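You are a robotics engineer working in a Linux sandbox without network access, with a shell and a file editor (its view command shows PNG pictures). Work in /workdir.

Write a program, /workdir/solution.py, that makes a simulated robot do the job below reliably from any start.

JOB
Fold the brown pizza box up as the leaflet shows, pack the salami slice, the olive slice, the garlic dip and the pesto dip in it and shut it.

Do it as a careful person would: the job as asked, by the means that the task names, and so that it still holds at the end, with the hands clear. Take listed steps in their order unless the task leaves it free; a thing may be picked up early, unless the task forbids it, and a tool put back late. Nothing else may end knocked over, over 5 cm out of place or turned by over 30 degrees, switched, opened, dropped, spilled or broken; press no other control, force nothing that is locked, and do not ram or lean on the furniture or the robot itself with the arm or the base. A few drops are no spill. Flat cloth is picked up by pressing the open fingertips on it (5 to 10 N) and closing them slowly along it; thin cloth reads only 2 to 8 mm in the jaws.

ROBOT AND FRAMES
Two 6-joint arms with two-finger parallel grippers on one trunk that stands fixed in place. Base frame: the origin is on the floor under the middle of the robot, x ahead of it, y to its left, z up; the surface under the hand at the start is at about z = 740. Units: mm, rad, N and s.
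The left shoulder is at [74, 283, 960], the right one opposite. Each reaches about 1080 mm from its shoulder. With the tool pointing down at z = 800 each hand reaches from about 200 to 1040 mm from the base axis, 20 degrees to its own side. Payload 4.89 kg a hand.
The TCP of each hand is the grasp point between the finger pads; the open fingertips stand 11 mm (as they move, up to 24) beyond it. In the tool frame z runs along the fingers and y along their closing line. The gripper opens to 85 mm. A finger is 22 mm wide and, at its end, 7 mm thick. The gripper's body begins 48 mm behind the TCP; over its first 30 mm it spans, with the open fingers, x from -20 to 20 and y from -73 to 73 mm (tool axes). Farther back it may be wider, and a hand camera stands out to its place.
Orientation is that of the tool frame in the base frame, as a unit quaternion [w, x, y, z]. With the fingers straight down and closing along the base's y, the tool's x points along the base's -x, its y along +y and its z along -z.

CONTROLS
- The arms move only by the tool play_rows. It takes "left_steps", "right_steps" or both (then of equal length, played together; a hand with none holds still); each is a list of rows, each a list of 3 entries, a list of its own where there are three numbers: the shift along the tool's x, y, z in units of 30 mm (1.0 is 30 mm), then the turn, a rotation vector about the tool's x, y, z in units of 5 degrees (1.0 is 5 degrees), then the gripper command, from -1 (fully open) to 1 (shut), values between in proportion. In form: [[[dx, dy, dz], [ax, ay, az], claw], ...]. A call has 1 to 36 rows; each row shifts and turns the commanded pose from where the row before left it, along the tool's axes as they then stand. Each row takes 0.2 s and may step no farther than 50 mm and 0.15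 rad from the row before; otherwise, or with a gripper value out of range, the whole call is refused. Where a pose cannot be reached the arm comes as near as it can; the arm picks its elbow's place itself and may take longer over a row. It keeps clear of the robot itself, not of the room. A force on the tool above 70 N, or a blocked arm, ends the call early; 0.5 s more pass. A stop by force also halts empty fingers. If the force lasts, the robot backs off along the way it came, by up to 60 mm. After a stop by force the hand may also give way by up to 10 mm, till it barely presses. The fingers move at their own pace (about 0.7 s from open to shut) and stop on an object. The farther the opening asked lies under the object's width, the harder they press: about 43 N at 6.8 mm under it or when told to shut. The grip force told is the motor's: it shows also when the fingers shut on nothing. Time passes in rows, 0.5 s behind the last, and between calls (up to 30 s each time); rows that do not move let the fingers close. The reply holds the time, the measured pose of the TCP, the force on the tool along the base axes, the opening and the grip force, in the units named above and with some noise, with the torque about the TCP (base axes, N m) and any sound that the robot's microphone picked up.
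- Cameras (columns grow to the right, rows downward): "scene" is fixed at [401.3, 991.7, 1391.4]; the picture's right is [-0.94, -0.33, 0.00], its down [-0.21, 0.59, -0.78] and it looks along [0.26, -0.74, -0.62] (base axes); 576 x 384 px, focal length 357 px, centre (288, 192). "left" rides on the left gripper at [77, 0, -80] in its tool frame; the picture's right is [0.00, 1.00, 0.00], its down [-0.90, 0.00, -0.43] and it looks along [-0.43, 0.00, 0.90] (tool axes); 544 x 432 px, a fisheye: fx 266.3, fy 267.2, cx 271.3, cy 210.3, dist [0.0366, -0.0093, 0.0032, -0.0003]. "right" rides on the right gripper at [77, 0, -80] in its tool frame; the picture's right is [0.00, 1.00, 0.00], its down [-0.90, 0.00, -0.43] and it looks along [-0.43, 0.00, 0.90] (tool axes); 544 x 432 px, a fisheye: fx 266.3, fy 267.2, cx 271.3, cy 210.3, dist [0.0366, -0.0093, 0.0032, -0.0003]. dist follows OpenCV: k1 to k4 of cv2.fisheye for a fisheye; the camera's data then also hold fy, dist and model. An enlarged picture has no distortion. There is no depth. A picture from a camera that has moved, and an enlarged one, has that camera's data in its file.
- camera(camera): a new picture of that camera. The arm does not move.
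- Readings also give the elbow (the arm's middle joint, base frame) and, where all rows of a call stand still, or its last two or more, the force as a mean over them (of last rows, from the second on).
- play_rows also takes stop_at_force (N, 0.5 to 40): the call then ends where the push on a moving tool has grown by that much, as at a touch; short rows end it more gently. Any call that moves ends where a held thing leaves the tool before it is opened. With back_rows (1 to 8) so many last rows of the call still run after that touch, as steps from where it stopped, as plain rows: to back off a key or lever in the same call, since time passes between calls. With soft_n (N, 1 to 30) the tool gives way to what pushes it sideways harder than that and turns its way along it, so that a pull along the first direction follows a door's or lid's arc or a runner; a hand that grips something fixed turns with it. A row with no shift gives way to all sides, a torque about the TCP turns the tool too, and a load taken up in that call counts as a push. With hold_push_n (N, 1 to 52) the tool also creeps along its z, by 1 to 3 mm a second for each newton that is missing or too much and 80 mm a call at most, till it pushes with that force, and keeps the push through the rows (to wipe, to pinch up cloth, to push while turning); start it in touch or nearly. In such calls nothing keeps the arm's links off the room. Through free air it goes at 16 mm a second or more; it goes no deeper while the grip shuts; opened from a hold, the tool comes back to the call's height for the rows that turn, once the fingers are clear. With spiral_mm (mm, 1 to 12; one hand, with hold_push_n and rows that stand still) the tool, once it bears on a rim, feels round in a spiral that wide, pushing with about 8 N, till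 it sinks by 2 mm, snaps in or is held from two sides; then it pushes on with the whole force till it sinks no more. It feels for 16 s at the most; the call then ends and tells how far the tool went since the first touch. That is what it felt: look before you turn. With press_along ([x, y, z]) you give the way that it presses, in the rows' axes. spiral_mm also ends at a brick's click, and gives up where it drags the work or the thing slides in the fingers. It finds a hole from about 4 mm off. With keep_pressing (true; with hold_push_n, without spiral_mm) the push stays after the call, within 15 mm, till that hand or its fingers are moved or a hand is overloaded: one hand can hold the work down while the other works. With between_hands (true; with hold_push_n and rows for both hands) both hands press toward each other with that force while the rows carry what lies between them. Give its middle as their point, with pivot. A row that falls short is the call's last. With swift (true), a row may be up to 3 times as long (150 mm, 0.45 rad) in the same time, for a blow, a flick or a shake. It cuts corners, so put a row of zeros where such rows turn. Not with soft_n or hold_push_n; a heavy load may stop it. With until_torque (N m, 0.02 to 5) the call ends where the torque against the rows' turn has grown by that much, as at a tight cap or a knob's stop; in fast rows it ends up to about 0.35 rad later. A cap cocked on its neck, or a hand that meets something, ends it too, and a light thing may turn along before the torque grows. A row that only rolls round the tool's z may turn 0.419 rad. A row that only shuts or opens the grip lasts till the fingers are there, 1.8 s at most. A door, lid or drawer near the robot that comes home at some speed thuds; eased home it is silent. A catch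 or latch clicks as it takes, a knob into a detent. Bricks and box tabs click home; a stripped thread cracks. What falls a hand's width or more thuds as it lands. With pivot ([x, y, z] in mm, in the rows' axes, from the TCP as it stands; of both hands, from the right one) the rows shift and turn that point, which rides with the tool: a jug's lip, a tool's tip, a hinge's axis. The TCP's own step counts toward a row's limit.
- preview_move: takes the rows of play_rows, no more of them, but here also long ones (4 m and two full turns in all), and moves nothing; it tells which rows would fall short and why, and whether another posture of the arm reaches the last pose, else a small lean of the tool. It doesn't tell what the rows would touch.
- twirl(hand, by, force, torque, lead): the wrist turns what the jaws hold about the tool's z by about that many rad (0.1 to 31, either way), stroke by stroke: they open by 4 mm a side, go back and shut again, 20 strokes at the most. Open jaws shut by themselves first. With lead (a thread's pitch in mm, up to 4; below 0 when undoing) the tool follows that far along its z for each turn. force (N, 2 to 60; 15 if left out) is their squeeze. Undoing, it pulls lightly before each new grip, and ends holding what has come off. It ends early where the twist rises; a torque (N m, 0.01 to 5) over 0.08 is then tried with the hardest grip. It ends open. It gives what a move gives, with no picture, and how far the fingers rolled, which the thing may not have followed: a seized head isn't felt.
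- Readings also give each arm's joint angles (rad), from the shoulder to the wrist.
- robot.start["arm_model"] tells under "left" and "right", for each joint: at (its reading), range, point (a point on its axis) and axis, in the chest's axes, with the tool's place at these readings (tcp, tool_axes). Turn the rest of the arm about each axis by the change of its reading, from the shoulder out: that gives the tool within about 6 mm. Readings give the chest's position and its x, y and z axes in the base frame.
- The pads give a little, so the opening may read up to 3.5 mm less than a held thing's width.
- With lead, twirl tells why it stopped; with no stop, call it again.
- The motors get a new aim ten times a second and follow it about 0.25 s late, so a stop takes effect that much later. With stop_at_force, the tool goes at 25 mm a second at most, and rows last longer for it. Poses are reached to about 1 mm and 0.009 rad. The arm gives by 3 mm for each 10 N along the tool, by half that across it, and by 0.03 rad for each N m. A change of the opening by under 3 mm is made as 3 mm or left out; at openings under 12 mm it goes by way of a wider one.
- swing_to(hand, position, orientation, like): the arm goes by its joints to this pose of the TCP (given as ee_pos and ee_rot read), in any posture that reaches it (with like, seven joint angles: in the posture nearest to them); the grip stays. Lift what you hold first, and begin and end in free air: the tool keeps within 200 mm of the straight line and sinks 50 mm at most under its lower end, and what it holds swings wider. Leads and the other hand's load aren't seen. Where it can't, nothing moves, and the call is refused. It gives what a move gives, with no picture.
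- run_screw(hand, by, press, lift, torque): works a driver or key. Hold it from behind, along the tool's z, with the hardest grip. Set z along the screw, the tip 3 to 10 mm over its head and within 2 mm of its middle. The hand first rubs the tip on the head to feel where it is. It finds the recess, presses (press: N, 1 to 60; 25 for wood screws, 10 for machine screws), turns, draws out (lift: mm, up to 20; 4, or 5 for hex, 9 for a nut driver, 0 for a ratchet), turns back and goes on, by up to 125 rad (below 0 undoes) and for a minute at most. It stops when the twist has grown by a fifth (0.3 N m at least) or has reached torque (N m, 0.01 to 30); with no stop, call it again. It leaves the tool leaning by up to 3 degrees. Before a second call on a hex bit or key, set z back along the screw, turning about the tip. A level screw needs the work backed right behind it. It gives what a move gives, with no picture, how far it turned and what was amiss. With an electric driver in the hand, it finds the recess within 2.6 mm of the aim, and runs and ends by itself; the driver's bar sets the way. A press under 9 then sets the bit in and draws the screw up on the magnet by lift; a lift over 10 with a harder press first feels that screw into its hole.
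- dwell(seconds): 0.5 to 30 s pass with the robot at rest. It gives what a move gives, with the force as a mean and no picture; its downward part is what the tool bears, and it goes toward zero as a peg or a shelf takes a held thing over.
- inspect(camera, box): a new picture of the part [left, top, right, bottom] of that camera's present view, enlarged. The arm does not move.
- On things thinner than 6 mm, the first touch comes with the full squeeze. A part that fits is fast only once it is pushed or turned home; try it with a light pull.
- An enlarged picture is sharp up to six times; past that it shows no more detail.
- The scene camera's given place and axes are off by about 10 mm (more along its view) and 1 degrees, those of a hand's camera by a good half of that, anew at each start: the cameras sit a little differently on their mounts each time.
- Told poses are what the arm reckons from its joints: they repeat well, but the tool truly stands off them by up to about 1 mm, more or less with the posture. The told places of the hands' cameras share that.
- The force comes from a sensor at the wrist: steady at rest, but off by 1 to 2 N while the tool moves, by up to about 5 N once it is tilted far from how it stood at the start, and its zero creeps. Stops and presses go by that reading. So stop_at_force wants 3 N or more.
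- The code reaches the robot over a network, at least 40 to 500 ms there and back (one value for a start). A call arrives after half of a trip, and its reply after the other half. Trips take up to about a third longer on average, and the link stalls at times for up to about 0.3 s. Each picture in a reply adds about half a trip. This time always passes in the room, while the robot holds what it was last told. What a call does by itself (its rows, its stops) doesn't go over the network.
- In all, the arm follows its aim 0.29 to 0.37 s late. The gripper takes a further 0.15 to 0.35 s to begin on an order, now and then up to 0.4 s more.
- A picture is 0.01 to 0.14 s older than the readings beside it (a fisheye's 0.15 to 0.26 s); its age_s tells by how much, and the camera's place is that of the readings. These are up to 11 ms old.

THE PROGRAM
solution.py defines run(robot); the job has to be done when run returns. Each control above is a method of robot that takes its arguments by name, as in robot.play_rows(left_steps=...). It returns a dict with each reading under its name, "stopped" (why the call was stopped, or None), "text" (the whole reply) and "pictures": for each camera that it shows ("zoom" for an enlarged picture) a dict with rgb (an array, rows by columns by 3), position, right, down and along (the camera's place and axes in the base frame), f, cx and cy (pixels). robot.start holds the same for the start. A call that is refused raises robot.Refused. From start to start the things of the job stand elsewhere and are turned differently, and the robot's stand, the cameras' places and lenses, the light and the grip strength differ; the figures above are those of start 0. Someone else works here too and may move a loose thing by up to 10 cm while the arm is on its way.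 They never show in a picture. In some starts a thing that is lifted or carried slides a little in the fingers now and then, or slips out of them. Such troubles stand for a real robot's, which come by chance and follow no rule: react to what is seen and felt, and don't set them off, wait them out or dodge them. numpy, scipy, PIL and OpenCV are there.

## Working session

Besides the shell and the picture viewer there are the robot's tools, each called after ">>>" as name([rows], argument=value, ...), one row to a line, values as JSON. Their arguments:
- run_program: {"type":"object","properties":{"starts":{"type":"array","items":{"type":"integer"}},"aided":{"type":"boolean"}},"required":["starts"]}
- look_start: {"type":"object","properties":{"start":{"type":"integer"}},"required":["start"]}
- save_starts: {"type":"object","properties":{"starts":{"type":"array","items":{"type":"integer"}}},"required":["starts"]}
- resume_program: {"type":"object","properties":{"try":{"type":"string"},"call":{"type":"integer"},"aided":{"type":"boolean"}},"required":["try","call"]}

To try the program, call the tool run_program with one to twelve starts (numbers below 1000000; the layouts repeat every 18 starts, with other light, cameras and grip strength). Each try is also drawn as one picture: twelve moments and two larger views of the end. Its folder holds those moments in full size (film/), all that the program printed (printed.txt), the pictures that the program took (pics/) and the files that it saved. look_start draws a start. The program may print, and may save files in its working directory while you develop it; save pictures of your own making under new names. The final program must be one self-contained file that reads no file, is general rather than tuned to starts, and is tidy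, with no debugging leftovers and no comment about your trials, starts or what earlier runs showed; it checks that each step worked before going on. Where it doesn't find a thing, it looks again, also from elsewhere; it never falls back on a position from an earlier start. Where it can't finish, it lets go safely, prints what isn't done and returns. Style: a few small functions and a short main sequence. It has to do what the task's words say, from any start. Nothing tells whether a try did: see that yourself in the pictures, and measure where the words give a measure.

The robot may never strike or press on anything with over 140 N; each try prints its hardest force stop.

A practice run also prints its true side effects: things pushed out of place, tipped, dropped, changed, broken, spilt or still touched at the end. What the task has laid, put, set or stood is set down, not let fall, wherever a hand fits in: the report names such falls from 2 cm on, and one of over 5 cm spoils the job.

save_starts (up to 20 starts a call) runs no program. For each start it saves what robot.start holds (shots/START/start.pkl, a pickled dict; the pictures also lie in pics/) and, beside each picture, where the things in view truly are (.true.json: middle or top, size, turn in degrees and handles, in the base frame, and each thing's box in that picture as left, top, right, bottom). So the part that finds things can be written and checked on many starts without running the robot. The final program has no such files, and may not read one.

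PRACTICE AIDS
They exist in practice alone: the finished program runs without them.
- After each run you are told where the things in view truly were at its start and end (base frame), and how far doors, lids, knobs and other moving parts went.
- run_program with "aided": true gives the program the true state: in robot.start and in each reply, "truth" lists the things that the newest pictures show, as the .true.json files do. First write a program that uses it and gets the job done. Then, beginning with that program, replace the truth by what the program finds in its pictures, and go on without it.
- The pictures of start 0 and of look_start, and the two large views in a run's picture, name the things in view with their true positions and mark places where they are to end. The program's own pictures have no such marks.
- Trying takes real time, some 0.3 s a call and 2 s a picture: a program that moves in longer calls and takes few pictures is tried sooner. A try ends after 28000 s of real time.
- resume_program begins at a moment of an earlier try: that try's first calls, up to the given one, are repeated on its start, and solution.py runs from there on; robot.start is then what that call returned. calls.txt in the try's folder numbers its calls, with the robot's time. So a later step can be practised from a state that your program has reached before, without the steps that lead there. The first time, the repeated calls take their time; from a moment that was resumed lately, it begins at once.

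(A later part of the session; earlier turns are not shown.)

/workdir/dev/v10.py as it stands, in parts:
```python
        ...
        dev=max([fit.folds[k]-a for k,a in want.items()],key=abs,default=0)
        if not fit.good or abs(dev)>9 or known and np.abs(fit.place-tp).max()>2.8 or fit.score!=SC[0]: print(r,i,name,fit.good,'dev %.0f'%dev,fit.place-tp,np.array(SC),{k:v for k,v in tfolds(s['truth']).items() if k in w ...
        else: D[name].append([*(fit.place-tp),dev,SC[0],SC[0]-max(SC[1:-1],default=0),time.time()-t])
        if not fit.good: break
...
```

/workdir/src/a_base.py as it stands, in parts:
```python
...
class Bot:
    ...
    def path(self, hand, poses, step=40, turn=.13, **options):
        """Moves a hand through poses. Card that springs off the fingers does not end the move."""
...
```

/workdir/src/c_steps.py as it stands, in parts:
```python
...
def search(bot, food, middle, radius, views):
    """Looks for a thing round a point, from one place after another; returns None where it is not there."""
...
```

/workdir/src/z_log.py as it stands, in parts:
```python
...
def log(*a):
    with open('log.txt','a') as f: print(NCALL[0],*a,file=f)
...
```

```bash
    """Sets down any food that a hand holds, opens its jaws and takes it away from the work."""
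    if bot.last[hand + '_grasp_force'] > 1 and bot.opening(hand) > 35:
        bot.touch(hand, max(0, bot.pose(hand)[0][2] - 20), 3)
    bot.stay(hand, 4, min(OPEN, bot.opening(hand) + 15))
    bot.path(hand, [drawn_back(bot.pose(hand), 40)])
    bot.rise(hand, 170)


def look(bot, hand, wanted=None):''')
open('/workdir/src/c_look.py','w').write(l)
E
cat > src/z_log.py <<'E'

import pickle, sys, time
SH={'left side':'LS','right side':'RS','left front ear':'LFE','right front ear':'RFE','left back ear':'LBE','right back ear':'RBE','front wall':'FW','wall top':'WT','inner wall':'IW','back wall':'BW','lid':'LID','left lid wing':'LW','right lid wing':'RW','lid flap':'FL'}
NCALL=[0]; SEEN={}; SHOTS=[]; LAST={}
def log(*a):
    with open('log.txt','a') as f: print(NCALL[0],*a,file=f)
def fmt(v): return '('+' '.join(f'{x:.1f}' for x in v)+')'
def caller(skip):
    f=sys._getframe(2)
    while f.f_code.co_name in skip: f=f.f_back
    return f.f_code.co_name
def force(bot,hand): return bot.frame()[1].T @ vec(*bot.last[hand + '_contact_force'])
_play=Bot.play
def play(self,rows,**o):
    NCALL[0]+=1
    try: return _play(self,rows,**o)
    finally:
        h=list(rows)[0]; L=self.last
        e=' '.join(l for l in L['text'].split('\n') if not l.startswith(('time','left_','right_','chest','left joints','right joints')))
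        if 'by as much as was asked' in e: e='TOUCH'
        m=self.to_box((*self.reading(h),0))[0]
        log(caller(('path','go','touch','stay','rise','under_edge','picture','picture_')),h[0],fmt(m),'d',fmt(m-self.pose(h)[0]),'F',fmt(force(self,h)),'op',self.opening(h),L[h+'_grasp_force'],'|',fmt(force(self,LEFT if h==RIGHT else RIGHT)),e[:200])
Bot.play=play
_dwell=Bot.dwell
def dwell(self,s):
    NCALL[0]+=1; _dwell(self,s); log('dwell',fmt(force(self,LEFT)),fmt(force(self,RIGHT)))
Bot.dwell=dwell
def true_place(T):
    M={'':(0,0),'front wall':(0,-96.5),'back wall':(0,96.5),'left side':(-91.5,-0.25),'right side':(91.5,-0.25)}
    if abs(T.get('back wall',{'now':9})['now'])<3: M['lid']=(0,146.5); M['lid flap']=(0,329.5)
    A=np.array([M[k] for k in M if k in T],float); P=np.array([T[k].get('pivot',T[k].get('centre'))[:2] for k in M if k in T],float)
    if len(A)<3: return vec(np.nan,np.nan,np.nan)
    a=(A-A.mean(0))@[1,1j]; p=(P-P.mean(0))@[1,1j]; yaw=np.degrees(np.angle((p*a.conj()).sum()))
    return vec(*(P.mean(0)-rot('z',yaw)[:2,:2]@A.mean(0)),yaw)
def picture_(self,hand,*poses):
    self.go(hand, *poses, *[poses[-1] if poses else self.pose(hand)] * 2)
    NCALL[0]+=1; r=self.robot.camera(camera=hand)
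    T={t['name'].replace('brown pizza box','').strip():t for t in r.get('truth',[])}
    SEEN.update(T); LAST.clear(); LAST.update(T); tag=caller(('<listcomp>','search'))
    SHOTS.append(dict(n=NCALL[0],cam=hand,tag=tag,truth=T,place=self.place.copy(),folds=dict(self.folds),mount=self.mount[hand].copy(),edge=self.edge,tcp={h:self.reading(h) for h in HANDS},op={h:self.opening(h) for h in HANDS}))
    pickle.dump(SHOTS,open('shots.pkl','wb'))
    if tag in('look','calibrate'): log('T',fmt(true_place(T)),' '.join(sorted(f"{SH[n]}={t['now']:.0f}" for n,t in T.items() if n in SH and abs(t['now'])>1.5)))
    return {**r['pictures'][hand],'mount':self.mount[hand]}
Bot.picture=picture_
_locate=locate; _fit=fit_box; SC=[]
def fit_box(*a,**k):
    r=_fit(*a,**k); SC.append(r.score)
    if k.get('calibrate'): log('CAL',r.score,r.good,'err',fmt(r.place-true_place(LAST)),np.round(r.mount,2))
    return r
def locate(picture,place,folds,wanted):
    SC.clear(); r=_locate(picture,place,folds,wanted); SHOTS[-1]['wanted']=wanted
    log('FIT',list(wanted)[-1] if wanted else '-',r.good,r.score,'err',fmt(r.place-true_place(LAST)),'dev',fmt([r.folds[k]-a for k,a in wanted.items()][-3:]),[int(s) for s in SC])
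    return r
_free=free_table
def free_table(*a):
    r=_free(*a); log('EDGE',fmt(r)); return r
_match=match_food
def match_food(picture,food,foot,radius,yaws,step):
    r=_match(picture,food,foot,radius,yaws,step); t=LAST.get(food.name)
    log('FOOD',caller(('<genexpr>','search')),food.name,'%.2f'%r.score,fmt(r.foot),*(('err',fmt(r.foot-[*t['centre'][:2],t['foot_top_z'][0]]),'yaw %.0f'%((r.yaw-t['yaw']+180)%360-180 if food.spots else 0),'tilt',t['tilt']) if t else ()))
    return r
E
cat > dev/build.sh <<'E'
cd /workdir; python - "$@" <<'P'
import sys
parts=['a_base','b_model','b_see','c_look','c_steps']+sys.argv[1:]
open('solution.py','w').write('\n'.join(open(f'src/{p}.py').read().rstrip('\n')+'\n' for p in parts))
P
python -m pyflakes solution.py 2>/dev/null | head; python -c "import ast;ast.parse(open('/workdir/solution.py').read())"; wc -l solution.py
E
bash dev/build.sh z_log; sed -i 's/for f in (.a_base.,.b_model.,.b_see.)/for f in ("a_base","b_model","b_see","c_look","c_steps")/' dev/V.py; bash dev/par.sh dev/v10.py 150; python dev/sum.py
```

```text
1133 solution.py
045_start10 9 cal+ True dev 0 [-0.48  1.12  0.02] [463 463 464] {}
045_start10 10 side-1 True dev 2 [-0.17  0.95 -0.04] [186 131 137 363 365 366] {'near side': 82.9}
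045_start10 11 side1 True dev 1 [-0.53  1.13 -0.01] [378 226 341 376 377 377] {'far side': 82.4}
045_start10 12 side1+ True dev 0 [1.65 0.79 0.14] [303 305 304] {}
045_start10 13 ear-1 True dev 0 [1.51 0.44 0.  ] [288 257 244 286 286 283] {'near front ear': 89.8}
045_start10 14 ear1 True dev 0 [1.51 0.5  0.1 ] [262 252 229 288 291 291] {'far front ear': 83.0}
045_start10 16 seated True dev 0 [1.45 1.41 0.1 ] [ -2  -3 -42 178 177 176] {'near side': 89.2, 'far side': 89.2, 'inner wall': 89.8, 'wall top': 89.4
045_start10 18 seated++ True dev 0 [-0.66  1.08 -0.04] [455 455 456] {}
045_start10 20 bear-1 True dev 0 [-0.07  1.11  0.15] [369 370 303 369 363 366] {'near back ear': 85.6}
045_start10 21 bear1 True dev 0 [0.56 1.2  0.14] [258 249 224 273 273 270] {'far back ear': 85.9}
045_start10 22 raised True dev -2 [0.82 1.98 0.21] [377 375 350 371 378 376] {'back wall': 36.8}
045_start10 23 wing-1 True dev -97 [-0.03  2.35  0.25] [231 249 362 243 242 237] {}
045_start10 24 wing1 True dev 2 [0.36 2.26 0.23] [210 178 216 332 328 329] {}
045_start10 25 flap True dev 2 [0.63 1.28 0.14] [154 146 131 303 303 304] {}
045_start10 55 full True dev 0 [-0.63 -5.31  0.25] [434 436 435] {}
045_start10 58 shut True dev -7 [0.48 0.47 0.37] [ -58 -118 -190  477  477  474] {'flap': 91.4, 'lid': 85.4}
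045_start15 10 side-1 True dev 1 [-0.38  1.2  -0.07] [206 157 143 386 388 386] {'near side': 82.1}
045_start15 11 side1 True dev -0 [-0.27  1.41 -0.27] [388 214 375 384 385 382] {'far side': 81.5}
045_start15 12 side1+ True dev 0 [ 0.65  0.55 -0.04] [285 285 288] {}
045_start15 13 ear-1 True dev 0 [ 0.78  0.84 -0.02] [277 267 249 291 295 289] {'near front ear': 84.3}
045_start15 14 ear1 True dev 0 [0.19 0.08 0.04] [261 250 229 291 292 293] {'far front ear': 82.1}
045_start15 16 seated True dev 0 [ 0.02  0.9  -0.23] [ -4  18 -22 193 193 197] {'near side': 89.2, 'far side': 89.2, 'inner wall': 90.5, 'wall top': 8
045_start15 17 seated+ True dev 0 [-0.32  0.81 -0.28] [463 465 465] {}
045_start15 20 bear-1 True dev 0 [0.96 1.23 0.09] [385 386 320 374 372 374] {'near back ear': 86.2}
045_start15 21 bear1 True dev 0 [-0.44  0.83 -0.01] [272 261 233 297 300 293] {'far back ear': 86.0}
045_start15 22 raised True dev -2 [ 0.08 -0.16 -0.16] [375 367 317 368 368 368] {'back wall': 36.7}
045_start15 23 wing-1 True dev 2 [-1.29  0.86  0.02] [180 150 178 299 296 301] {}
045_start15 24 wing1 True dev -2 [-0.47  1.75 -0.13] [114 123 160 277 277 274] {}
045_start15 25 flap True dev 1 [-0.8  -1.97 -0.06] [148 140 110 243 246 248] {}
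045_start3 9 cal+ True dev 0 [0.5  0.52 0.02] [479 481 481] {}
045_start3 10 side-1 True dev 2 [-0.02  1.02 -0.  ] [207 152 149 378 377 378] {'near side': 82.4}
045_start3 11 side1 True dev 0 [-0.43  0.86 -0.1 ] [365 331 364 378 380 378] {'far side': 81.5}
045_start3 13 ear-1 True dev 0 [ 0.15 -0.54  0.21] [278 251 237 275 275 274] {'near front ear': 88.9}
045_start3 14 ear1 True dev 0 [-0.99 -1.03  0.17] [237 225 208 263 258 262] {'far front ear': 82.9}
045_start3 16 seated True dev 0 [-0.91 -0.53  0.13] [ -6   1 -31 193 193 192] {'near side': 89.2, 'far side': 89.2, 'inner wall': 90.3, 'wall top': 88
045_start3 18 seated++ True dev 0 [-1.47  0.39 -0.15] [428 430 430] {}
045_start3 19 seated+++ True dev 0 [ 0.38  0.58 -0.14] [327 325 326] {}
045_start3 20 bear-1 True dev 0 [1.57 0.66 0.12] [316 314 295 324 324 323] {'near back ear': 85.6}
045_start3 21 bear1 True dev 0 [1.21 0.55 0.14] [267 263 238 291 296 292] {'far back ear': 86.3}
045_start3 22 raised True dev -2 [ 0.14  1.04 -0.07] [328 326 254 332 340 341] {'back wall': 36.8}
045_start3 23 wing-1 True dev 3 [-0.86  0.19 -0.2 ] [137 109 121 227 227 223] {}
045_start3 24 wing1 True dev 3 [-0.18  0.72 -0.18] [132 102 136 244 246 245] {}
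045_start3 25 flap True dev 1 [ 0.59  0.01 -0.16] [161  75  40 173 172 178] {}
045_start3 55 full True dev 0 [-0.31 -4.81  0.26] [327 329 328] {}
045_start3 58 shut True dev 0 [-1.17 -0.02 -0.11] [ -85  -74 -119  247  247  242] {'flap': 86.8, 'lid': 92.9, 'back wall': 87.5}
048_start11 11 cal+ True dev 0 [ 0.16 -0.35  0.14] [450 450 451] {}
048_start11 12 side-1 True dev 2 [-0.1  -0.33  0.03] [201 156 174 391 389 391] {'near side': 82.8}
048_start11 13 side1 True dev 2 [-0.38 -0.08 -0.05] [264 187 303 352 350 353] {'far side': 83.7}
048_start11 14 side1+ True dev 0 [-1.22  0.36 -0.09] [307 307 308] {}
048_start11 15 ear-1 True dev 0 [ 0.66 -0.46  0.02] [320 289 268 317 318 321] {'near front ear': 83.6}
048_start11 16 ear1 True dev 0 [-0.69 -0.35 -0.03] [268 250 237 298 306 294] {'far front ear': 82.5}
048_start11 17 seated True dev 0 [-0.07  0.76 -0.17] [ 36  28 -21 206 206 205] {'near side': 89.2, 'far side': 89.2, 'inner wall': 90.6, 'wall top': 8
048_start11 19 seated++ True dev 0 [0.07 0.19 0.03] [421 429 429] {}
048_start11 20 seated+++ True dev 0 [ 0.04 -0.22 -0.01] [327 328 327] {}
048_start11 21 bear-1 True dev 0 [ 0.23 -0.06 -0.16] [274 271 264 274 278 278] {'near back ear': 86.6}
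048_start11 22 bear1 True dev 0 [-0.31 -0.4  -0.15] [224 190 182 235 231 237] {'far back ear': 85.2}
048_start11 23 raised True dev -2 [-1.1   0.75 -0.02] [297 281 203 297 298 291] {'back wall': 36.7}
048_start11 24 wing-1 True dev -4 [-0.61  0.58 -0.16] [240 122 147 253 250 253] {}
048_start11 25 wing1 True dev 3 [-0.61  0.7  -0.08] [145 114 146 256 255 256] {}
048_start11 26 flap True dev 1 [-0.37 -0.39 -0.04] [194  85  56 194 191 190] {}
048_start11 53 full True dev 0 [ 0.83 -4.31  0.42] [328 330 332] {}
048_start11 54 shut True dev -0 [-0.8  -0.94  0.02] [-113 -103 -154  213  212  212] {'flap': 87.3, 'lid': 92.3, 'back wall': 87.4}
048_start16 10 cal+ True dev 0 [1.26 1.97 0.27] [493 494 494] {}
048_start16 11 side-1 True dev 2 [0.5  1.01 0.14] [212 166 149 393 393 394] {'near side': 82.7}
048_start16 12 side1 True dev 1 [0.11 1.96 0.18] [363 206 348 378 378 378] {'far side': 82.2}
048_start16 13 side1+ True dev 0 [ 0.33 -0.79  0.07] [315 316 313] {}
048_start16 14 ear-1 True dev 0 [ 1.07 -0.77  0.08] [311 289 272 308 309 313] {'near front ear': 86.9}
048_start16 15 ear1 True dev 0 [ 0.69 -1.67  0.14] [273 260 245 300 297 297] {'far front ear': 83.2}
048_start16 16 seated True dev 0 [ 0.34 -0.02  0.09] [ 28  15 -25 211 213 215] {'near side': 89.2, 'far side': 89.2, 'inner wall': 90.6, 'wall top': 8
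048_start16 17 seated+ True dev 0 [0.26 1.28 0.14] [464 466 466] {}
048_start16 18 seated++ True dev 0 [0.38 1.06 0.09] [445 445 446] {}
048_start16 19 seated+++ True dev 0 [ 0.72  1.4  -0.19] [345 344 344] {}
048_start16 20 bear-1 True dev 0 [0.85 1.74 0.15] [313 318 295 327 322 321] {'near back ear': 86.8}
048_start16 21 bear1 True dev 0 [ 0.12  0.87 -0.03] [303 288 262 318 319 322] {'far back ear': 85.4}
048_start16 23 wing-1 True dev 2 [0.42 2.68 0.  ] [222 184 207 324 320 322] {}
048_start16 24 wing1 True dev 3 [0.66 2.76 0.1 ] [170 128 159 280 281 288] {}
048_start16 25 flap True dev 1 [1.29 0.81 0.  ] [267 149 118 277 275 281] {}
048_start16 53 shut True dev 0 [ 0.53 -1.57 -0.34] [-87 -50 -91 248 246 248] {'flap': 87.3, 'lid': 92.3}
048_start2 10 cal+ True dev 0 [ 0.3  -0.09  0.03] [486 486 487] {}
048_start2 11 side-1 True dev 2 [-0.08 -0.31  0.16] [204 156 153 382 382 382] {'near side': 83.0}
048_start2 12 side1 True dev 0 [ 0.09 -0.88  0.1 ] [368 209 352 373 373 371] {'far side': 81.6}
048_start2 14 ear-1 True dev 0 [-0.1  -1.27  0.11] [294 271 255 289 289 289] {'near front ear': 86.7}
048_start2 15 ear1 True dev 0 [-0.54 -1.23  0.17] [255 243 226 287 287 288] {'far front ear': 82.6}
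048_start2 16 seated True dev 0 [-0.41 -0.93  0.02] [ 17  -7 -45 190 189 189] {'near side': 89.2, 'far side': 89.2, 'inner wall': 90.3, 'wall top': 88
048_start2 18 seated++ True dev 0 [ 0.38 -0.63  0.05] [434 436 434] {}
048_start2 20 bear-1 True dev 0 [-0.4  -0.5   0.18] [301 298 299 309 309 309] {'near back ear': 85.2}
048_start2 21 bear1 True dev 0 [ 0.24 -0.24  0.17] [312 296 274 335 337 337] {'far back ear': 85.0}
048_start2 22 raised True dev -4 [0.12 0.54 0.1 ] [341 327 266 338 339 340] {'back wall': 37.0}
048_start2 23 wing-1 True dev 3 [-0.08  0.8   0.06] [173 153 164 262 258 260] {}
048_start2 24 wing1 True dev 3 [0.19 0.22 0.18] [ 33 117 148 263 263 262] {}
048_start2 25 flap True dev 1 [ 0.48 -0.94  0.16] [106  97  74 193 193 193] {}
048_start2 52 full True dev 0 [-0.46 -4.49  0.49] [351 350 353] {}
048_start2 53 shut True dev 0 [ 0.19 -0.4   0.27] [-172  -24  -64  307  305  306] {'flap': 87.2, 'lid': 92.5, 'back wall': 87.5}
048_start35 12 side-1 True dev 2 [-0.57  0.36  0.12] [200 157 159 382 384 382] {'near side': 82.5}
048_start35 13 side1 True dev 0 [-1.05  0.19 -0.11] [344 199 332 374 374 372] {'far side': 81.7}
048_start35 14 side1+ True dev 0 [ 0.43 -0.05  0.02] [282 279 280] {}
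048_start35 15 ear-1 True dev 0 [ 0.72  0.3  -0.11] [296 267 251 292 292 291] {'near front ear': 85.5}
048_start35 16 ear1 True dev 0 [ 0.45 -0.1  -0.  ] [253 237 227 283 287 288] {'far front ear': 82.2}
048_start35 17 seated True dev 0 [-0.34  0.47 -0.05] [-10 -18 -47 185 185 182] {'far side': 89.2, 'near side': 89.2, 'inner wall': 90.4, 'wall top': 8
048_start35 18 seated+ True dev 0 [-0.47  0.65 -0.07] [457 456 455] {}
048_start35 19 seated++ True dev 0 [-0.64  0.58 -0.12] [445 443 442] {}
048_start35 20 seated+++ True dev 0 [-0.49  0.41 -0.1 ] [341 338 340] {}
048_start35 21 bear-1 True dev 0 [-0.33  0.62  0.17] [265 261 252 266 267 273] {'near back ear': 86.4}
048_start35 22 bear1 True dev 0 [-0.61  0.35 -0.14] [241 222 197 258 260 255] {'far back ear': 85.0}
048_start35 23 raised True dev -3 [-0.76  1.28 -0.25] [291 271 185 294 294 289] {'back wall': 36.9}
048_start35 25 wing-1 True dev 2 [-0.11  1.6  -0.03] [219 196 220 323 325 332] {}
048_start35 26 wing1 True dev 2 [0.02 2.07 0.16] [165 135 165 275 274 273] {}
048_start35 27 flap True dev 2 [0.08 0.09 0.15] [172 160 144 244 244 242] {}
048_start35 55 shut True dev -0 [ 1.4  -0.06 -0.06] [-125  -12  -20  317  313  315] {'flap': 87.4, 'lid': 92.2, 'back wall': 87.4}
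048_start5 10 cal+ True dev 0 [0.74 0.37 0.09] [473 474 472] {}
048_start5 11 side-1 True dev 2 [ 0.8   0.83 -0.01] [199 164 156 389 386 386] {'near side': 82.8}
048_start5 12 side1 True dev 0 [0.98 0.91 0.  ] [361 214 351 364 365 368] {'far side': 82.0}
048_start5 13 side1+ True dev 0 [-0.45 -0.71 -0.06] [290 291 290] {}
048_start5 14 ear-1 True dev 0 [-0.55 -1.29 -0.03] [289 271 254 294 294 294] {'near front ear': 84.4}
048_start5 15 ear1 True dev 0 [-0.83 -1.03 -0.05] [240 227 213 265 265 260] {'far front ear': 83.5}
048_start5 16 seated True dev 0 [-0.96 -0.72 -0.23] [ 18  22 -21 210 208 208] {'near side': 89.2, 'far side': 89.2, 'inner wall': 90.6, 'wall top': 88
048_start5 18 seated++ True dev 0 [0.74 1.3  0.26] [442 442 445] {}
048_start5 19 seated+++ True dev 0 [0.59 0.22 0.07] [341 341 342] {}
048_start5 20 bear-1 True dev 0 [1.1  0.93 0.01] [273 273 265 283 287 283] {'near back ear': 86.3}
048_start5 21 bear1 True dev 0 [-0.17  1.26  0.13] [224 211 186 245 244 234] {'far back ear': 85.7}
048_start5 22 raised True dev 1 [ 1.26 -0.33  0.13] [320 312 340 332 327 339] {'back wall': 36.1}
048_start5 23 wing-1 True dev 1 [-0.71  0.67 -0.32] [106  83  95 205 205 202] {}
048_start5 24 wing1 True dev 3 [0.27 1.28 0.08] [160 123 164 247 249 243] {}
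048_start5 25 flap True dev -0 [ 1.14 -2.86 -0.12] [146 143 109 226 223 216] {}
048_start5 52 full True dev 0 [ 0.66 -0.96  0.64] [390 389 395] {}
048_start5 53 shut True dev -0 [-0.76 -0.92  0.03] [ -41 -124 -152  216  214  217] {'flap': 87.3, 'lid': 92.3, 'back wall': 87.4}
048_start7 10 cal+ True dev 0 [ 0.09 -0.56  0.3 ] [471 473 475] {}
048_start7 11 side-1 True dev 2 [-0.62 -0.99 -0.08] [205 154 161 381 381 385] {'near side': 82.6}
048_start7 12 side1 True dev -1 [-0.5  -0.46  0.09] [362 286 351 359 363 362] {'far side': 81.5}
048_start7 13 side1+ True dev 0 [-0.28 -1.17  0.13] [298 298 299] {}
048_start7 14 ear-1 True dev 0 [-0.04 -1.13  0.06] [283 258 242 280 284 281] {'near front ear': 85.6}
048_start7 15 ear1 True dev 0 [-1.17 -1.51  0.21] [254 239 221 273 275 279] {'far front ear': 82.9}
048_start7 16 seated True dev 0 [-0.25 -0.76 -0.02] [ 26 -16 -54 207 205 205] {'near side': 89.2, 'far side': 89.2, 'inner wall': 90.2, 'wall top': 89
048_start7 17 seated+ True dev 0 [-0.8  -0.75  0.08] [459 456 458] {}
048_start7 20 bear-1 True dev 0 [ 0.29 -0.4   0.21] [321 323 286 333 335 335] {'near back ear': 85.7}
048_start7 21 bear1 True dev 0 [ 0.28 -0.59  0.2 ] [324 313 299 341 340 341] {'far back ear': 84.2}
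048_start7 22 raised True dev -2 [ 0.66 -0.74  0.16] [341 339 302 336 336 336] {'back wall': 36.6}
048_start7 23 wing-1 True dev 2 [-0.46 -0.12  0.2 ] [224 195 210 334 334 334] {}
048_start7 24 wing1 True dev 2 [-0.96  0.56 -0.03] [161 114 147 262 262 262] {}
048_start7 25 flap True dev -0 [ 0.22 -2.74  0.14] [149 139 105 248 245 248] {}
048_start7 53 shut True dev 1 [-0.81  1.29  0.21] [-102   -6  -52  314  315  315] {'flap': 87.6, 'lid': 92.0, 'back wall': 87.4}
045_start1 10 side-1 True dev 1 [-0.15  0.77  0.08] [193 139 161 376 373 377] {'near side': 82.3}
045_start1 11 side1 True dev 0 [-0.48  0.74  0.21] [340 167 322 362 362 362] {'far side': 81.6}
045_start1 12 side1+ True dev 0 [ 0.89  0.35 -0.11] [316 314 319] {}
045_start1 14 ear1 True dev 0 [-0.29  0.16 -0.26] [274 259 244 306 302 307] {'far front ear': 82.6}
045_start1 16 seated True dev 0 [ 0.81  1.29 -0.22] [ 22  14 -21 197 202 197] {'near side': 89.2, 'far side': 89.2, 'inner wall': 90.5, 'wall top': 88
045_start1 17 seated+ True dev 0 [-0.75  1.4  -0.04] [440 441 441] {}
045_start1 18 seated++ True dev 0 [-1.05 -0.09  0.18] [421 420 415] {}
045_start1 20 bear-1 True dev 0 [0.51 0.68 0.26] [296 300 287 302 298 293] {'near back ear': 85.5}
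045_start1 21 bear1 True dev 0 [-1.55 -0.54 -0.14] [220 202 179 238 238 236] {'far back ear': 85.7}
045_start1 22 raised True dev 0 [-0.59 -0.13 -0.18] [303 294 263 296 301 304] {'back wall': 36.5}
045_start1 23 wing-1 True dev -1 [-1.79  1.69 -0.27] [160 129 151 246 246 247] {}
045_start1 24 wing1 True dev -0 [-0.96  1.32  0.06] [ 87  52  84 201 202 202] {}
045_start1 25 flap True dev 1 [-0.18 -1.14  0.05] [103  96  66 159 166 158] {}
045_start1 55 full True dev 0 [ 0.17 -4.13  0.56] [310 307 312] {}
045_start1 58 shut True dev -0 [-1.17 -0.58  0.  ] [-121  -61 -102  256  258  254] {'flap': 87.4, 'lid': 92.2, 'back wall': 87.4}
045_start14 8 cal+ True dev 0 [ 0.06  0.98 -0.02] [446 447 446] {}
045_start14 9 side-1 True dev 2 [ 0.01  0.34 -0.19] [193 143 158 363 365 364] {'near side': 82.8}
045_start14 10 side1 True dev -0 [-0.25  0.64 -0.07] [328 269 341 340 339 338] {'far side': 81.7}
045_start14 11 side1+ True dev 0 [ 0.03  0.39 -0.03] [-42 280 -24] {}
045_start14 12 ear-1 True dev 0 [-0.67 -0.65 -0.01] [256 242 231 -95 266 269] {'near front ear': 88.4}
045_start14 13 ear1 True dev 0 [-0.84 -0.49  0.04] [ 231  215  203 -104  255  254] {'far front ear': 83.2}
045_start14 15 seated True dev 0 [-0.74  0.15 -0.08] [ -3  13 -16 -70 198 200] {'near side': 89.2, 'far side': 89.2, 'inner wall': 90.7, 'wall top': 8
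045_start14 16 seated+ True dev 0 [ 0.05  0.76 -0.04] [449 448 452] {}
045_start14 17 seated++ True dev 0 [-0.23  0.78 -0.25] [439 440 439] {}
045_start14 18 seated+++ True dev 0 [-0.12  0.67 -0.02] [334 337 334] {}
045_start14 19 bear-1 True dev 0 [0.21 0.68 0.1 ] [265 270 275 279 274 280] {'near back ear': 85.9}
045_start14 20 bear1 True dev 0 [-0.42  0.54 -0.05] [257 240 222 256 254 252] {'far back ear': 85.2}
045_start14 21 raised True dev -2 [-0.92  1.27  0.06] [284 267 195 303 307 304] {'back wall': 36.9, 'lid': 0.8}
045_start14 22 wing-1 True dev 1 [-0.28  1.11 -0.01] [201 166 197 291 288 289] {}
045_start14 23 wing1 True dev 2 [0.25 1.63 0.03] [146 121 161 262 262 266] {'far wing': 92.8}
045_start14 24 flap True dev 2 [ 0.34  0.48 -0.  ] [117 115  95 215 212 214] {'flap': 66.1}
045_start14 54 full True dev 0 [ 1.04 -5.09  0.51] [376 376 377] {}
045_start14 57 shut True dev -0 [1.42 0.74 0.11] [-122  -45  -87  299  291  294] {'flap': 87.3, 'lid': 92.3, 'back wall': 87.5}
045_start17 10 cal+ True dev 0 [-0.02 -0.06 -0.06] [483 484 484] {}
045_start17 11 side-1 True dev 2 [-0.13  0.38  0.02] [213 175 164 387 387 387] {'near side': 82.7}
045_start17 12 side1 True dev 0 [-0.04  0.2  -0.07] [362 343 358 371 371 371] {'far side': 82.1}
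045_start17 13 side1+ True dev 0 [ 1.5  -0.4  -0.11] [320 321 319] {}
045_start17 15 ear1 True dev 0 [ 0.87 -1.92 -0.04] [294 275 257 322 319 321] {'far front ear': 83.7}
045_start17 17 seated True dev 0 [ 1.03 -0.16 -0.26] [ 39  28  -8 234 231 229] {'near side': 89.2, 'far side': 89.2, 'inner wall': 90.3, 'wall top': 8
045_start17 18 seated+ True dev 0 [-0.52  0.86  0.04] [455 456 457] {}
045_start17 19 seated++ True dev 0 [-0.86  0.87  0.06] [444 443 443] {}
045_start17 20 seated+++ True dev 0 [-0.09  0.06 -0.1 ] [341 340 340] {}
045_start17 21 bear-1 True dev 0 [0.16 0.61 0.24] [256 250 241 269 261 270] {'near back ear': 86.3}
045_start17 22 bear1 True dev 0 [-2.5   0.24 -0.14] [230 214 192 252 252 249] {'far back ear': 85.7}
045_start17 23 raised True dev -2 [-0.29  1.86  0.01] [303 288 188 302 302 304] {'back wall': 36.7}
045_start17 24 wing-1 True dev 2 [ 0.13 -1.17 -0.23] [154 129 129 251 249 253] {}
045_start17 25 wing1 True dev 3 [ 0.31  1.01 -0.12] [150  82 158 258 258 255] {}
045_start17 26 flap True dev 0 [-0.11 -1.56  0.24] [ 80  82  53 178 178 181] {}
045_start17 56 full True dev 0 [ 0.02 -2.42  0.42] [338 346 338] {}
045_start17 59 shut True dev 1 [-0.49 -0.08 -0.12] [-125  -75 -117  271  273  268] {'flap': 87.2, 'lid': 92.5, 'back wall': 87.5}
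045_start8 11 side-1 True dev 2 [0.46 0.47 0.19] [209 177 178 384 384 383] {'near side': 83.2}
045_start8 12 side1 True dev 0 [0.3  1.27 0.2 ] [358 266 350 376 376 376] {'far side': 81.4}
045_start8 14 ear-1 True dev 0 [1.89 0.08 0.1 ] [325 291 283 318 318 321] {'near front ear': 86.9}
045_start8 15 ear1 True dev 0 [1.03 0.06 0.08] [286 270 255 314 314 317] {'far front ear': 82.3}
045_start8 17 seated True dev 0 [0.87 1.31 0.1 ] [ 26  36   0 224 228 227] {'near side': 89.2, 'far side': 89.2, 'inner wall': 90.5, 'wall top': 88.7,
045_start8 18 seated+ True dev 0 [0.76 1.14 0.2 ] [459 460 461] {}
045_start8 19 seated++ True dev 0 [ 0.58 -0.69  0.13] [446 448 449] {}
045_start8 20 seated+++ True dev 0 [0.52 0.43 0.23] [345 348 348] {}
045_start8 21 bear-1 True dev 0 [1.08 0.98 0.23] [301 297 276 310 310 309] {'near back ear': 86.5}
045_start8 22 bear1 True dev 0 [ 0.31 -0.29  0.08] [236 222 194 259 257 255] {'far back ear': 86.1}
045_start8 23 raised True dev -1 [1.66 1.34 0.5 ] [321 334 306 278 278 286] {'back wall': 36.6}
045_start8 24 wing-1 True dev 3 [-0.96  0.23 -0.1 ] [116  95 108 219 221 220] {}
045_start8 25 wing1 True dev 4 [0.76 1.01 0.25] [167 129 161 280 280 278] {}
045_start8 26 flap True dev 1 [ 0.53 -1.81  0.14] [117 108  81 229 233 229] {}
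045_start8 56 full True dev 0 [ 0.59 -3.67  0.57] [395 396 399] {}
045_start8 59 shut True dev 0 [-0.76  0.42  0.17] [-110  -89 -136  221  220  218] {'flap': 87.3, 'lid': 92.4, 'back wall': 87.5}
048_start13 13 side1 True dev 0 [-1.14  0.11 -0.23] [334 185 322 372 372 375] {'far side': 81.8}
048_start13 14 side1+ True dev 0 [-0.5  -0.18  0.03] [272 276 272] {}
048_start13 15 ear-1 True dev 0 [-0.99 -0.53 -0.  ] [251 233 216 261 261 262] {'near front ear': 84.8}
048_start13 16 ear1 True dev 0 [-1.33 -1.01 -0.01] [231 217 202 267 259 261] {'far front ear': 82.4}
048_start13 17 seated True dev 0 [-1.01  0.08 -0.08] [ -9  10 -25 164 165 165] {'near side': 89.2, 'far side': 89.2, 'inner wall': 90.2, 'wall top': 8
048_start13 18 seated+ True dev 0 [ 0.33 -0.7   0.1 ] [450 453 452] {}
048_start13 19 seated++ True dev 0 [-1.12  0.12 -0.02] [432 433 435] {}
048_start13 20 seated+++ True dev 0 [-0.06 -0.64 -0.06] [334 336 334] {}
048_start13 21 bear-1 True dev 0 [-0.44 -0.51 -0.1 ] [234 231 214 241 240 240] {'near back ear': 86.1}
048_start13 22 bear1 True dev 0 [-0.85 -1.2   0.02] [266 238 214 282 280 275] {'far back ear': 85.1}
048_start13 23 raised True dev -1 [-1.17 -0.16 -0.04] [313 322 293 322 315 316] {'back wall': 36.7}
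048_start13 24 wing-1 True dev 2 [-1.33 -0.61 -0.11] [202 171 207 310 310 313] {}
048_start13 25 wing1 True dev 3 [-0.66  0.6   0.14] [166 130 161 280 278 278] {}
048_start13 26 flap True dev 0 [-0.62  0.02  0.07] [277 169 147 278 278 275] {}
048_start13 53 full True dev 0 [ 2.23 -6.    0.26] [427 428 427] {}
048_start13 54 shut True dev -0 [-0.08 -0.68 -0.21] [-109  -56 -117  246  244  247] {'flap': 87.4, 'lid': 92.2, 'back wall': 87.5}
048_start18 10 cal+ True dev 0 [ 1.15 -0.03  0.11] [484 487 486] {}
048_start18 11 side-1 True dev 2 [0.85 0.12 0.09] [207 164 153 386 385 386] {'near side': 83.3}
048_start18 12 side1 True dev 1 [1.18 0.36 0.02] [348 343 349 359 359 361] {'far side': 82.8}
048_start18 13 side1+ True dev 0 [ 0.64  0.33 -0.09] [300 299 297] {}
048_start18 15 ear1 True dev 0 [ 0.58 -0.8  -0.02] [247 229 211 272 273 274] {'far front ear': 82.7}
048_start18 16 seated True dev -45 [-0.08 -0.21 -0.33] [380 227  19  21 -75 -70] {'near side': 83.5, 'far side': 83.0, 'inner wall': 35.9, 'wall top':
048_start18 17 seated+ True dev 0 [ 0.32 -0.58 -0.18] [576 578 577] {}
048_start18 18 seated++ True dev 0 [ 0.81 -0.91 -0.1 ] [219 236 216] {}
048_start18 19 seated+++ True dev 0 [1.71 0.48 0.07] [248 263 267] {}
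048_start18 20 bear-1 True dev 0 [1.03 0.2  0.03] [261 275 194 264 264 267] {'near back ear': 84.4}
048_start18 21 bear1 True dev 0 [ 1.78  0.56 -0.03] [237 224  97 259 159 257] {'far back ear': 83.7}
048_start18 22 raised True dev -2 [ 1.15  0.37 -0.02] [299 303 268 309 305 310] {'back wall': 36.7}
048_start18 23 raised True dev -5 [ 0.39  1.   -0.12] [236 230 233 222 222 223] {'back wall': 34.6}
048_start18 24 wing-1 True dev -96 [0.53 0.99 0.08] [238 303 353 227 218 229] {}
048_start18 25 wing1 True dev 3 [1.61 1.23 0.22] [308 149 201 312 300 314] {}
048_start18 26 flap True dev 2 [ 1.24 -0.5   0.23] [167 160 129 267 271 268] {}
048_start18 53 full False dev 0 [-225.01  231.17   -7.19] [-193 -489 -183] {}
048_start28 10 cal+ True dev 0 [ 0.65 -0.05  0.19] [292 293 294] {}
048_start28 11 side-1 True dev 3 [0.71 0.4  0.28] [204 153 155 367 372 370] {'near side': 82.7}
048_start28 12 side1 True dev 1 [ 1.48  0.11 -0.01] [334 174 328 364 362 364] {'far side': 81.8}
048_start28 13 side1+ True dev 0 [ 1.12 -1.58 -0.19] [286 283 281] {}
048_start28 14 ear-1 True dev 0 [ 1.65 -1.87 -0.1 ] [285 260 250 286 286 285] {'near front ear': 85.5}
048_start28 15 ear1 True dev 0 [-1.46 -2.63  0.05] [228 220 202 264 252 262] {'far front ear': 83.5}
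048_start28 16 seated True dev 0 [ 1.21 -1.42 -0.07] [ -5   6 -32 185 192 188] {'near side': 89.2, 'far side': 89.2, 'inner wall': 90.5, 'wall top': 8
048_start28 17 seated+ True dev 0 [0.8  1.09 0.22] [449 450 448] {}
048_start28 18 seated++ True dev 0 [0.39 0.77 0.35] [412 409 416] {}
048_start28 19 seated+++ True dev 0 [0.67 0.15 0.37] [319 317 321] {}
048_start28 20 bear-1 True dev 0 [0.92 1.16 0.21] [255 254 217 259 259 257] {'near back ear': 86.4}
048_start28 21 bear1 True dev 0 [1.25 1.41 0.41] [ 14  -3 -18  32  31  34] {'far back ear': 85.8}
048_start28 22 raised True dev -3 [ 1.19 -0.4   0.09] [245 290 156 247 252 246] {'back wall': 36.7}
048_start28 23 raised True dev -1 [1.77 1.05 0.44] [326 329 327 323 325 327] {'back wall': 36.1}
048_start28 24 wing-1 True dev 3 [-1.17  1.94 -0.04] [141 118 133 258 257 255] {}
048_start28 25 wing1 True dev 4 [2.25 1.9  0.41] [153 112 168 280 274 279] {}
048_start28 26 flap True dev 2 [ 0.9  -1.36 -0.02] [180 164 153 285 292 280] {}
048_start28 53 full True dev 0 [-0.2  -3.46  0.38] [378 382 375] {}
048_start28 54 shut True dev 1 [2.93 1.34 0.08] [-247 -103 -156  230  230  230] {'flap': 87.5, 'lid': 92.1, 'back wall': 87.4}
048_start4 10 cal+ True dev 0 [-0.78  0.17  0.11] [468 469 472] {}
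048_start4 11 side-1 True dev 2 [-0.73  0.03 -0.03] [195 168 164 372 373 373] {'near side': 82.9}
048_start4 12 side1 True dev 0 [-0.9   0.45 -0.07] [367 200 348 381 380 381] {'far side': 81.7}
048_start4 13 side1+ True dev 0 [ 0.82  0.32 -0.02] [284 284 285] {}
048_start4 14 ear-1 True dev 0 [ 0.5   0.04 -0.12] [289 258 242 284 284 284] {'near front ear': 83.8}
048_start4 15 ear1 True dev 0 [0.68 0.13 0.02] [247 231 215 276 278 276] {'far front ear': 82.6}
048_start4 16 seated True dev 0 [ 0.44  0.73 -0.19] [ 11 -16 -49 207 207 207] {'near side': 89.2, 'far side': 89.2, 'inner wall': 90.7, 'wall top': 88
048_start4 18 seated++ True dev 0 [-0.75  0.49  0.35] [444 439 438] {}
048_start4 20 bear-1 True dev 0 [-0.11  0.04  0.2 ] [310 310 277 326 325 326] {'near back ear': 86.2}
048_start4 21 bear1 True dev -85 [-0.05  0.61  0.31] [240 225 289 262 262 264] {'far back ear': 85.1}
048_start4 22 raised True dev -1 [-0.59  0.81  0.03] [309 311 222 313 299 316] {'back wall': 36.8}
048_start4 23 wing-1 True dev 2 [-1.21  1.09  0.04] [158 128 144 266 266 265] {}
048_start4 24 wing1 True dev -1 [-1.09  0.98 -0.14] [141 111 136 256 258 256] {}
048_start4 25 flap True dev 1 [-0.38  0.01  0.05] [ 90  89  69 214 207 208] {}
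048_start4 52 full True dev 0 [ 0.63 -4.36  0.51] [357 358 359] {}
048_start4 53 shut True dev 0 [-0.74  2.97  0.01] [-301  -18  -74   15   18   17] {'flap': 66.2, 'lid': 45.0}
048_start9 11 cal+ True dev 0 [ 0.48 -0.66  0.37] [475 477 475] {}
048_start9 12 side-1 True dev 2 [-0.86  0.88  0.08] [201 157 158 381 384 384] {'near side': 82.1}
048_start9 13 side1 True dev -0 [-0.3   0.62  0.23] [345 212 364 358 358 356] {'far side': 81.5}
048_start9 14 side1+ True dev 0 [ 0.54 -0.96 -0.14] [299 298 300] {}
048_start9 15 ear-1 True dev 0 [ 1.14 -1.35 -0.04] [297 267 255 290 292 296] {'near front ear': 86.4}
048_start9 16 ear1 True dev 0 [-0.59 -2.71 -0.12] [253 237 223 287 285 286] {'far front ear': 82.7}
048_start9 17 seated True dev 0 [-0.3  -0.81 -0.26] [ 29  15 -15 207 207 205] {'near side': 89.2, 'far side': 89.2, 'inner wall': 90.2, 'wall top': 89
048_start9 18 seated+ True dev 0 [-0.37  1.24  0.23] [460 458 459] {}
048_start9 19 seated++ True dev 0 [-1.35  0.64  0.06] [447 445 446] {}
048_start9 20 seated+++ True dev 0 [-0.78  0.4  -0.04] [340 342 341] {}
048_start9 21 bear-1 True dev 0 [0.21 0.95 0.16] [319 326 310 335 332 330] {'near back ear': 85.8}
048_start9 22 bear1 True dev 0 [-0.07  0.88  0.3 ] [279 268 240 307 307 307] {'far back ear': 85.8}
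048_start9 23 raised True dev -2 [0.19 1.18 0.24] [327 317 229 324 322 324] {'back wall': 36.8}
048_start9 24 wing-1 True dev -1 [-1.49  0.86 -0.24] [178 145 158 269 268 274] {}
048_start9 25 wing1 True dev 2 [-1.74  1.22 -0.03] [ 19  89 122 244 236 241] {}
048_start9 26 flap True dev -1 [-0.68 -0.07 -0.03] [ 97  83  68 161 162 160] {}
048_start9 55 full True dev 0 [ 0.22 -5.11  0.28] [330 326 324] {}
048_start9 56 shut True dev 1 [-2.23  0.47 -0.12] [ -86  -85 -135  253  253  252] {'flap': 87.3, 'lid': 92.3, 'back wall': 87.4}
seated+ 6 mean [ 0.11  0.3  -0.03  0.  ] sd [0.56 0.69 0.09 0.  ] min [452.   0.]
seated+++ 6 mean [-0.07 -0.01  0.06  0.  ] sd [0.31 0.65 0.08 0.  ] min [329.   0.]
cal+ 5 mean [-0.21 -0.04  0.02  0.  ] sd [0.19 0.4  0.11 0.  ] min [452.   0.]
seated++ 2 mean [-0.9  -0.38  0.    0.  ] sd [0.32 0.82 0.04 0.  ] min [451.   0.]
side1+ 3 mean [ 0.01 -0.3   0.15  0.  ] sd [0.95 0.87 0.06 0.  ] min [276.   0.]
raised 2 mean [ 0.36  1.47  0.09 -2.32] sd [0.71 0.05 0.05 0.47] min [347.   0.]
full 3 mean [-0.15 -3.48  0.53  0.  ] sd [0.74 1.42 0.14 0.  ] min [380.   0.]
```

```bash
cd /workdir; sed -i 's/ or fit.score!=SC\[0\]: print/: print/; s/SC\[0\],SC\[0\]-max(SC\[1:-1\],default=0)/fit.score,fit.score-max(SC[:-3],default=0)/' dev/v10.py; cat > dev/ls.py <<'E'
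"""short digest of logs: python dev/ls.py 053"""
import sys,glob,re,os
import numpy as np
for r in sorted(glob.glob(f'/workdir/runs/{sys.argv[1]}_*')):
    if not os.path.exists(r+'/log.txt'): continue
    L=open(r+'/log.txt').read().split('\n'); out=[]; errs=[]
    num=lambda l,key:[float(x) for x in re.search(key+r' \(([^)]*)\)',l)[1].split()]
    for l in L:
        w=l.split()
        if len(w)<2: continue
        if w[1]=='FIT':
            e=num(l,'err'); d=num(l,'dev'); sc=int(re.search(r'(True|False) (-?\d+)',l)[2])
            if not np.isnan(e[0]): errs.append(e)
            if 'False' in l or sc<130 or np.abs(e[:2]).max()>3 or (d and np.abs(d).max()>9): out.append(l)
        elif w[1]=='CAL':
            if 'False' in l: out.append(l)
        elif w[1]=='FOOD':
            sc=float(w[5]); 
            if sc<{'is_held':.4,'take':0}.get(w[2],.5): out.append(l)
        elif 'stopped' in l and 'held thing left' not in l or w[1] in('let_go','pull_closer'): out.append(l)
    cnt=lambda k:sum(1 for l in L if l.split()[1:2]==[k])
    seat=[round(float(l.split(')')[0].split()[-1]),1) for l in L if ' seat_front ' in l][2::5]
    print(os.path.basename(r),'calls',L[-2].split()[0],'fits',cnt('FIT'),'maxerr',np.abs(errs).max(0) if errs else '','drags',cnt('drag')//5,'crease',cnt('crease_wall_top'),'pinch',cnt('pinch_front'),'crease-grip',cnt('grip_crease'),open(r+'/printed.txt').read()[:300])
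    for l in out[:int(sys.argv[2]) if len(sys.argv)>2 else 6]: print('    ',l[:170])
E
```

```text
(no output)
```

>>> run_program(starts=[19,22], aided=true)

```text
start 19: the program ran to its end; ended at 770 s after 284 calls; force stops 0; side effects: pz salami broken; picture: runs/053_start19/film.png
truly, at the start (base frame, mm): brown pizza box middle [809.0, 128.0, 741.0], turned 2.0 degrees; salami slice middle [739.0, -165.0, 760.0], turned -96.0 degrees; brown pizza box inside top [809.0, 129.0, 743.0], turned 2.0 degrees; olive slice middle [821.0, -174.0, 760.0], turned -96.0 degrees; garlic dip middle [907.0, -148.0, 763.0], turned -96.0 degrees; pesto dip middle [939.0, -222.0, 763.0], turned -96.0 degrees; brown pizza box left back ear middle [689.0, 245.0, 741.0], turned to 0.0 degrees (shut 90.0, open 0.0); brown pizza box left side middle [693.0, 124.0, 741.0], turned to 0.0 degrees (shut 90.0, open 0.0); brown pizza box back wall middle [805.0, 249.0, 741.0], turned to -0.0 degrees (shut 90.0, open 0.0); brown pizza box left lid wing middle [695.0, 366.0, 741.0], turned to 0.0 degrees (shut 90.0, open 0.0); brown pizza box lid middle [802.0, 366.0, 741.0], turned to 0.0 degrees (shut 90.0, open 0.0); brown pizza box left front ear middle [697.0, 1.0, 741.0], turned to -0.0 degrees (shut 90.0, open 0.0); brown pizza box right back ear middle [922.0, 252.0, 741.0], turned to 0.0 degrees (shut 90.0, open 0.0); brown pizza box front wall middle [813.0, 6.0, 741.0], turned to -0.0 degrees (shut 90.0, open 0.0); brown pizza box right side middle [926.0, 131.0, 741.0], turned to 0.0 degrees (shut 90.0, open 0.0); brown pizza box wall top middle [814.0, -23.0, 741.0], turned to -0.0 degrees (shut 90.0, open 0.0)
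truly, at the end (base frame, mm): brown pizza box middle [764.0, 132.0, 741.0], turned 21.0 degrees; salami slice middle [744.0, 90.0, 751.0], turned -159.0 degrees; brown pizza box inside top [764.0, 134.0, 743.0], turned 21.0 degrees; olive slice middle [727.0, 162.0, 753.0], turned -159.0 degrees; garlic dip middle [828.0, 123.0, 756.0], turned -93.0 degrees; pesto dip middle [802.0, 191.0, 756.0], turned -87.0 degrees; brown pizza box wall top middle [797.0, 45.0, 792.0], turned to 87.7 degrees (shut 90.0, open 0.0); brown pizza box lid flap middle [794.0, 53.0, 787.0], turned to 90.2 degrees (shut 90.0, open 0.0); brown pizza box front wall middle [799.0, 42.0, 767.0], turned to 89.4 degrees (shut 90.0, open 0.0); brown pizza box inner wall middle [796.0, 48.0, 767.0], turned to 91.5 degrees (shut 90.0, open 0.0); brown pizza box lid middle [762.0, 139.0, 800.0], turned to 87.8 degrees (shut 90.0, open 0.0); brown pizza box right lid wing middle [844.0, 165.0, 780.0], turned to 93.4 degrees (shut 90.0, open 0.0); brown pizza box left lid wing middle [685.0, 105.0, 781.0], turned to 98.3 degrees (shut 90.0, open 0.0); brown pizza box right side middle [850.0, 164.0, 767.0], turned to 89.5 degrees (shut 90.0, open 0.0); brown pizza box left side middle [679.0, 100.0, 767.0], turned to 90.5 degrees (shut 90.0, open 0.0); serving board middle [839.0, -176.0, 745.0], turned -96.0 degrees
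truly, parts that move: brown pizza box left back ear turns from 90 (shut) to 0 (open) degrees: 0 at the start, -7.5 to 144.3 on the way, 89.5 at the end; brown pizza box left side turns from 90 (shut) to 0 (open) degrees: 0 at the start, 0 to 138.2 on the way, 90.5 at the end; brown pizza box back wall turns from 90 (shut) to 0 (open) degrees: -0 at the start, -0 to 90.5 on the way, 87.1 at the end; brown pizza box left lid wing turns from 90 (shut) to 0 (open) degrees: 0 at the start, 0 to 163.2 on the way, 98.3 at the end; brown pizza box lid turns from 90 (shut) to 0 (open) degrees: 0 at the start, -0.5 to 89.5 on the way, 87.8 at the end; brown pizza box left front ear turns from 90 (shut) to 0 (open) degrees: -0 at the start, -7.5 to 143.3 on the way, 89.6 at the end; brown pizza box right back ear turns from 90 (shut) to 0 (open) degrees: 0 at the start, -6.4 to 144.7 on the way, 89.4 at the end; brown pizza box front wall turns from 90 (shut) to 0 (open) degrees: -0 at the start, -0.1 to 90.6 on the way, 89.4 at the end

start 22: the program ran to its end; ended at 668 s after 257 calls; force stops 0; side effects: pz salami was dropped, not set down; salami slice was let fall 11 cm into its place; picture: runs/053_start22/film.png
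truly, at the start (base frame, mm): brown pizza box middle [730.0, 234.0, 741.0], turned -3.0 degrees; salami slice middle [834.0, -69.0, 760.0], turned 98.0 degrees; brown pizza box inside top [730.0, 236.0, 743.0], turned -3.0 degrees; olive slice middle [753.0, -81.0, 760.0], turned 98.0 degrees; garlic dip middle [676.0, -128.0, 763.0], turned 98.0 degrees; pesto dip middle [627.0, -64.0, 763.0], turned 98.0 degrees; brown pizza box left back ear middle [620.0, 361.0, 741.0], turned to 0.0 degrees (shut 90.0, open 0.0); brown pizza box back wall middle [737.0, 356.0, 741.0], turned to -0.0 degrees (shut 90.0, open 0.0); brown pizza box left lid wing middle [636.0, 481.0, 741.0], turned to 0.0 degrees (shut 90.0, open 0.0); brown pizza box left side middle [614.0, 240.0, 741.0], turned to 0.0 degrees (shut 90.0, open 0.0); soap valve middle [648.0, -305.0, 752.0], turned -90.0 degrees; brown pizza box lid middle [743.0, 472.0, 741.0], turned to 0.0 degrees (shut 90.0, open 0.0); serving board middle [736.0, -84.0, 745.0], turned 98.0 degrees; bristle head middle [578.0, -375.0, 759.0], turned -90.0 degrees; pump spring middle [678.0, -375.0, 753.0], turned -90.0 degrees; brown pizza box right back ear middle [853.0, 349.0, 741.0], turned to 0.0 degrees (shut 90.0, open 0.0)
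truly, at the end (base frame, mm): brown pizza box middle [665.0, 159.0, 741.0], turned 17.0 degrees; salami slice middle [684.0, 139.0, 753.0], turned 18.0 degrees; brown pizza box inside top [665.0, 160.0, 743.0], turned 17.0 degrees; olive slice middle [628.0, 189.0, 753.0], turned 17.0 degrees; garlic dip middle [727.0, 142.0, 777.0], turned 90.0 degrees; pesto dip middle [627.0, -64.0, 763.0], turned 98.0 degrees; brown pizza box lid flap middle [585.0, 421.0, 906.0], turned to 66.1 degrees (shut 90.0, open 0.0); brown pizza box wall top middle [693.0, 69.0, 792.0], turned to 87.6 degrees (shut 90.0, open 0.0); brown pizza box right lid wing middle [689.0, 374.0, 846.0], turned to 93.7 degrees (shut 90.0, open 0.0); brown pizza box front wall middle [693.0, 66.0, 767.0], turned to 89.4 degrees (shut 90.0, open 0.0); brown pizza box inner wall middle [691.0, 73.0, 767.0], turned to 91.6 degrees (shut 90.0, open 0.0); brown pizza box lid middle [605.0, 358.0, 829.0], turned to 1.3 degrees (shut 90.0, open 0.0); serving board middle [736.0, -84.0, 745.0], turned 98.0 degrees; brown pizza box left lid wing middle [525.0, 324.0, 846.0], turned to 93.7 degrees (shut 90.0, open 0.0); brown pizza box left side middle [578.0, 132.0, 767.0], turned to 90.9 degrees (shut 90.0, open 0.0); brown pizza box right side middle [753.0, 185.0, 767.0], turned to 90.4 degrees (shut 90.0, open 0.0)
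truly, parts that move: brown pizza box left back ear turns from 90 (shut) to 0 (open) degrees: 0 at the start, -10.5 to 145.3 on the way, 87.1 at the end; brown pizza box back wall turns from 90 (shut) to 0 (open) degrees: -0 at the start, -0.1 to 37.5 on the way, 37.2 at the end; brown pizza box left lid wing turns from 90 (shut) to 0 (open) degrees: 0 at the start, -0.2 to 156.7 on the way, 93.7 at the end; brown pizza box left side turns from 90 (shut) to 0 (open) degrees: 0 at the start, 0 to 139.6 on the way, 90.9 at the end; brown pizza box lid turns from 90 (shut) to 0 (open) degrees: 0 at the start, -0.6 to 13.5 on the way, 1.3 at the end; brown pizza box right back ear turns from 90 (shut) to 0 (open) degrees: 0 at the start, -8.7 to 144.3 on the way, 86.5 at the end; brown pizza box right side turns from 90 (shut) to 0 (open) degrees: 0 at the start, 0 to 138.8 on the way, 90.4 at the end; brown pizza box right lid wing turns from 90 (shut) to 0 (open) degrees: 0 at the start, 0 to 156.6 on the way, 93.7 at the end
Stopped, as the garlic dip is not to be seen. Not done: packing the food, shutting the box
```

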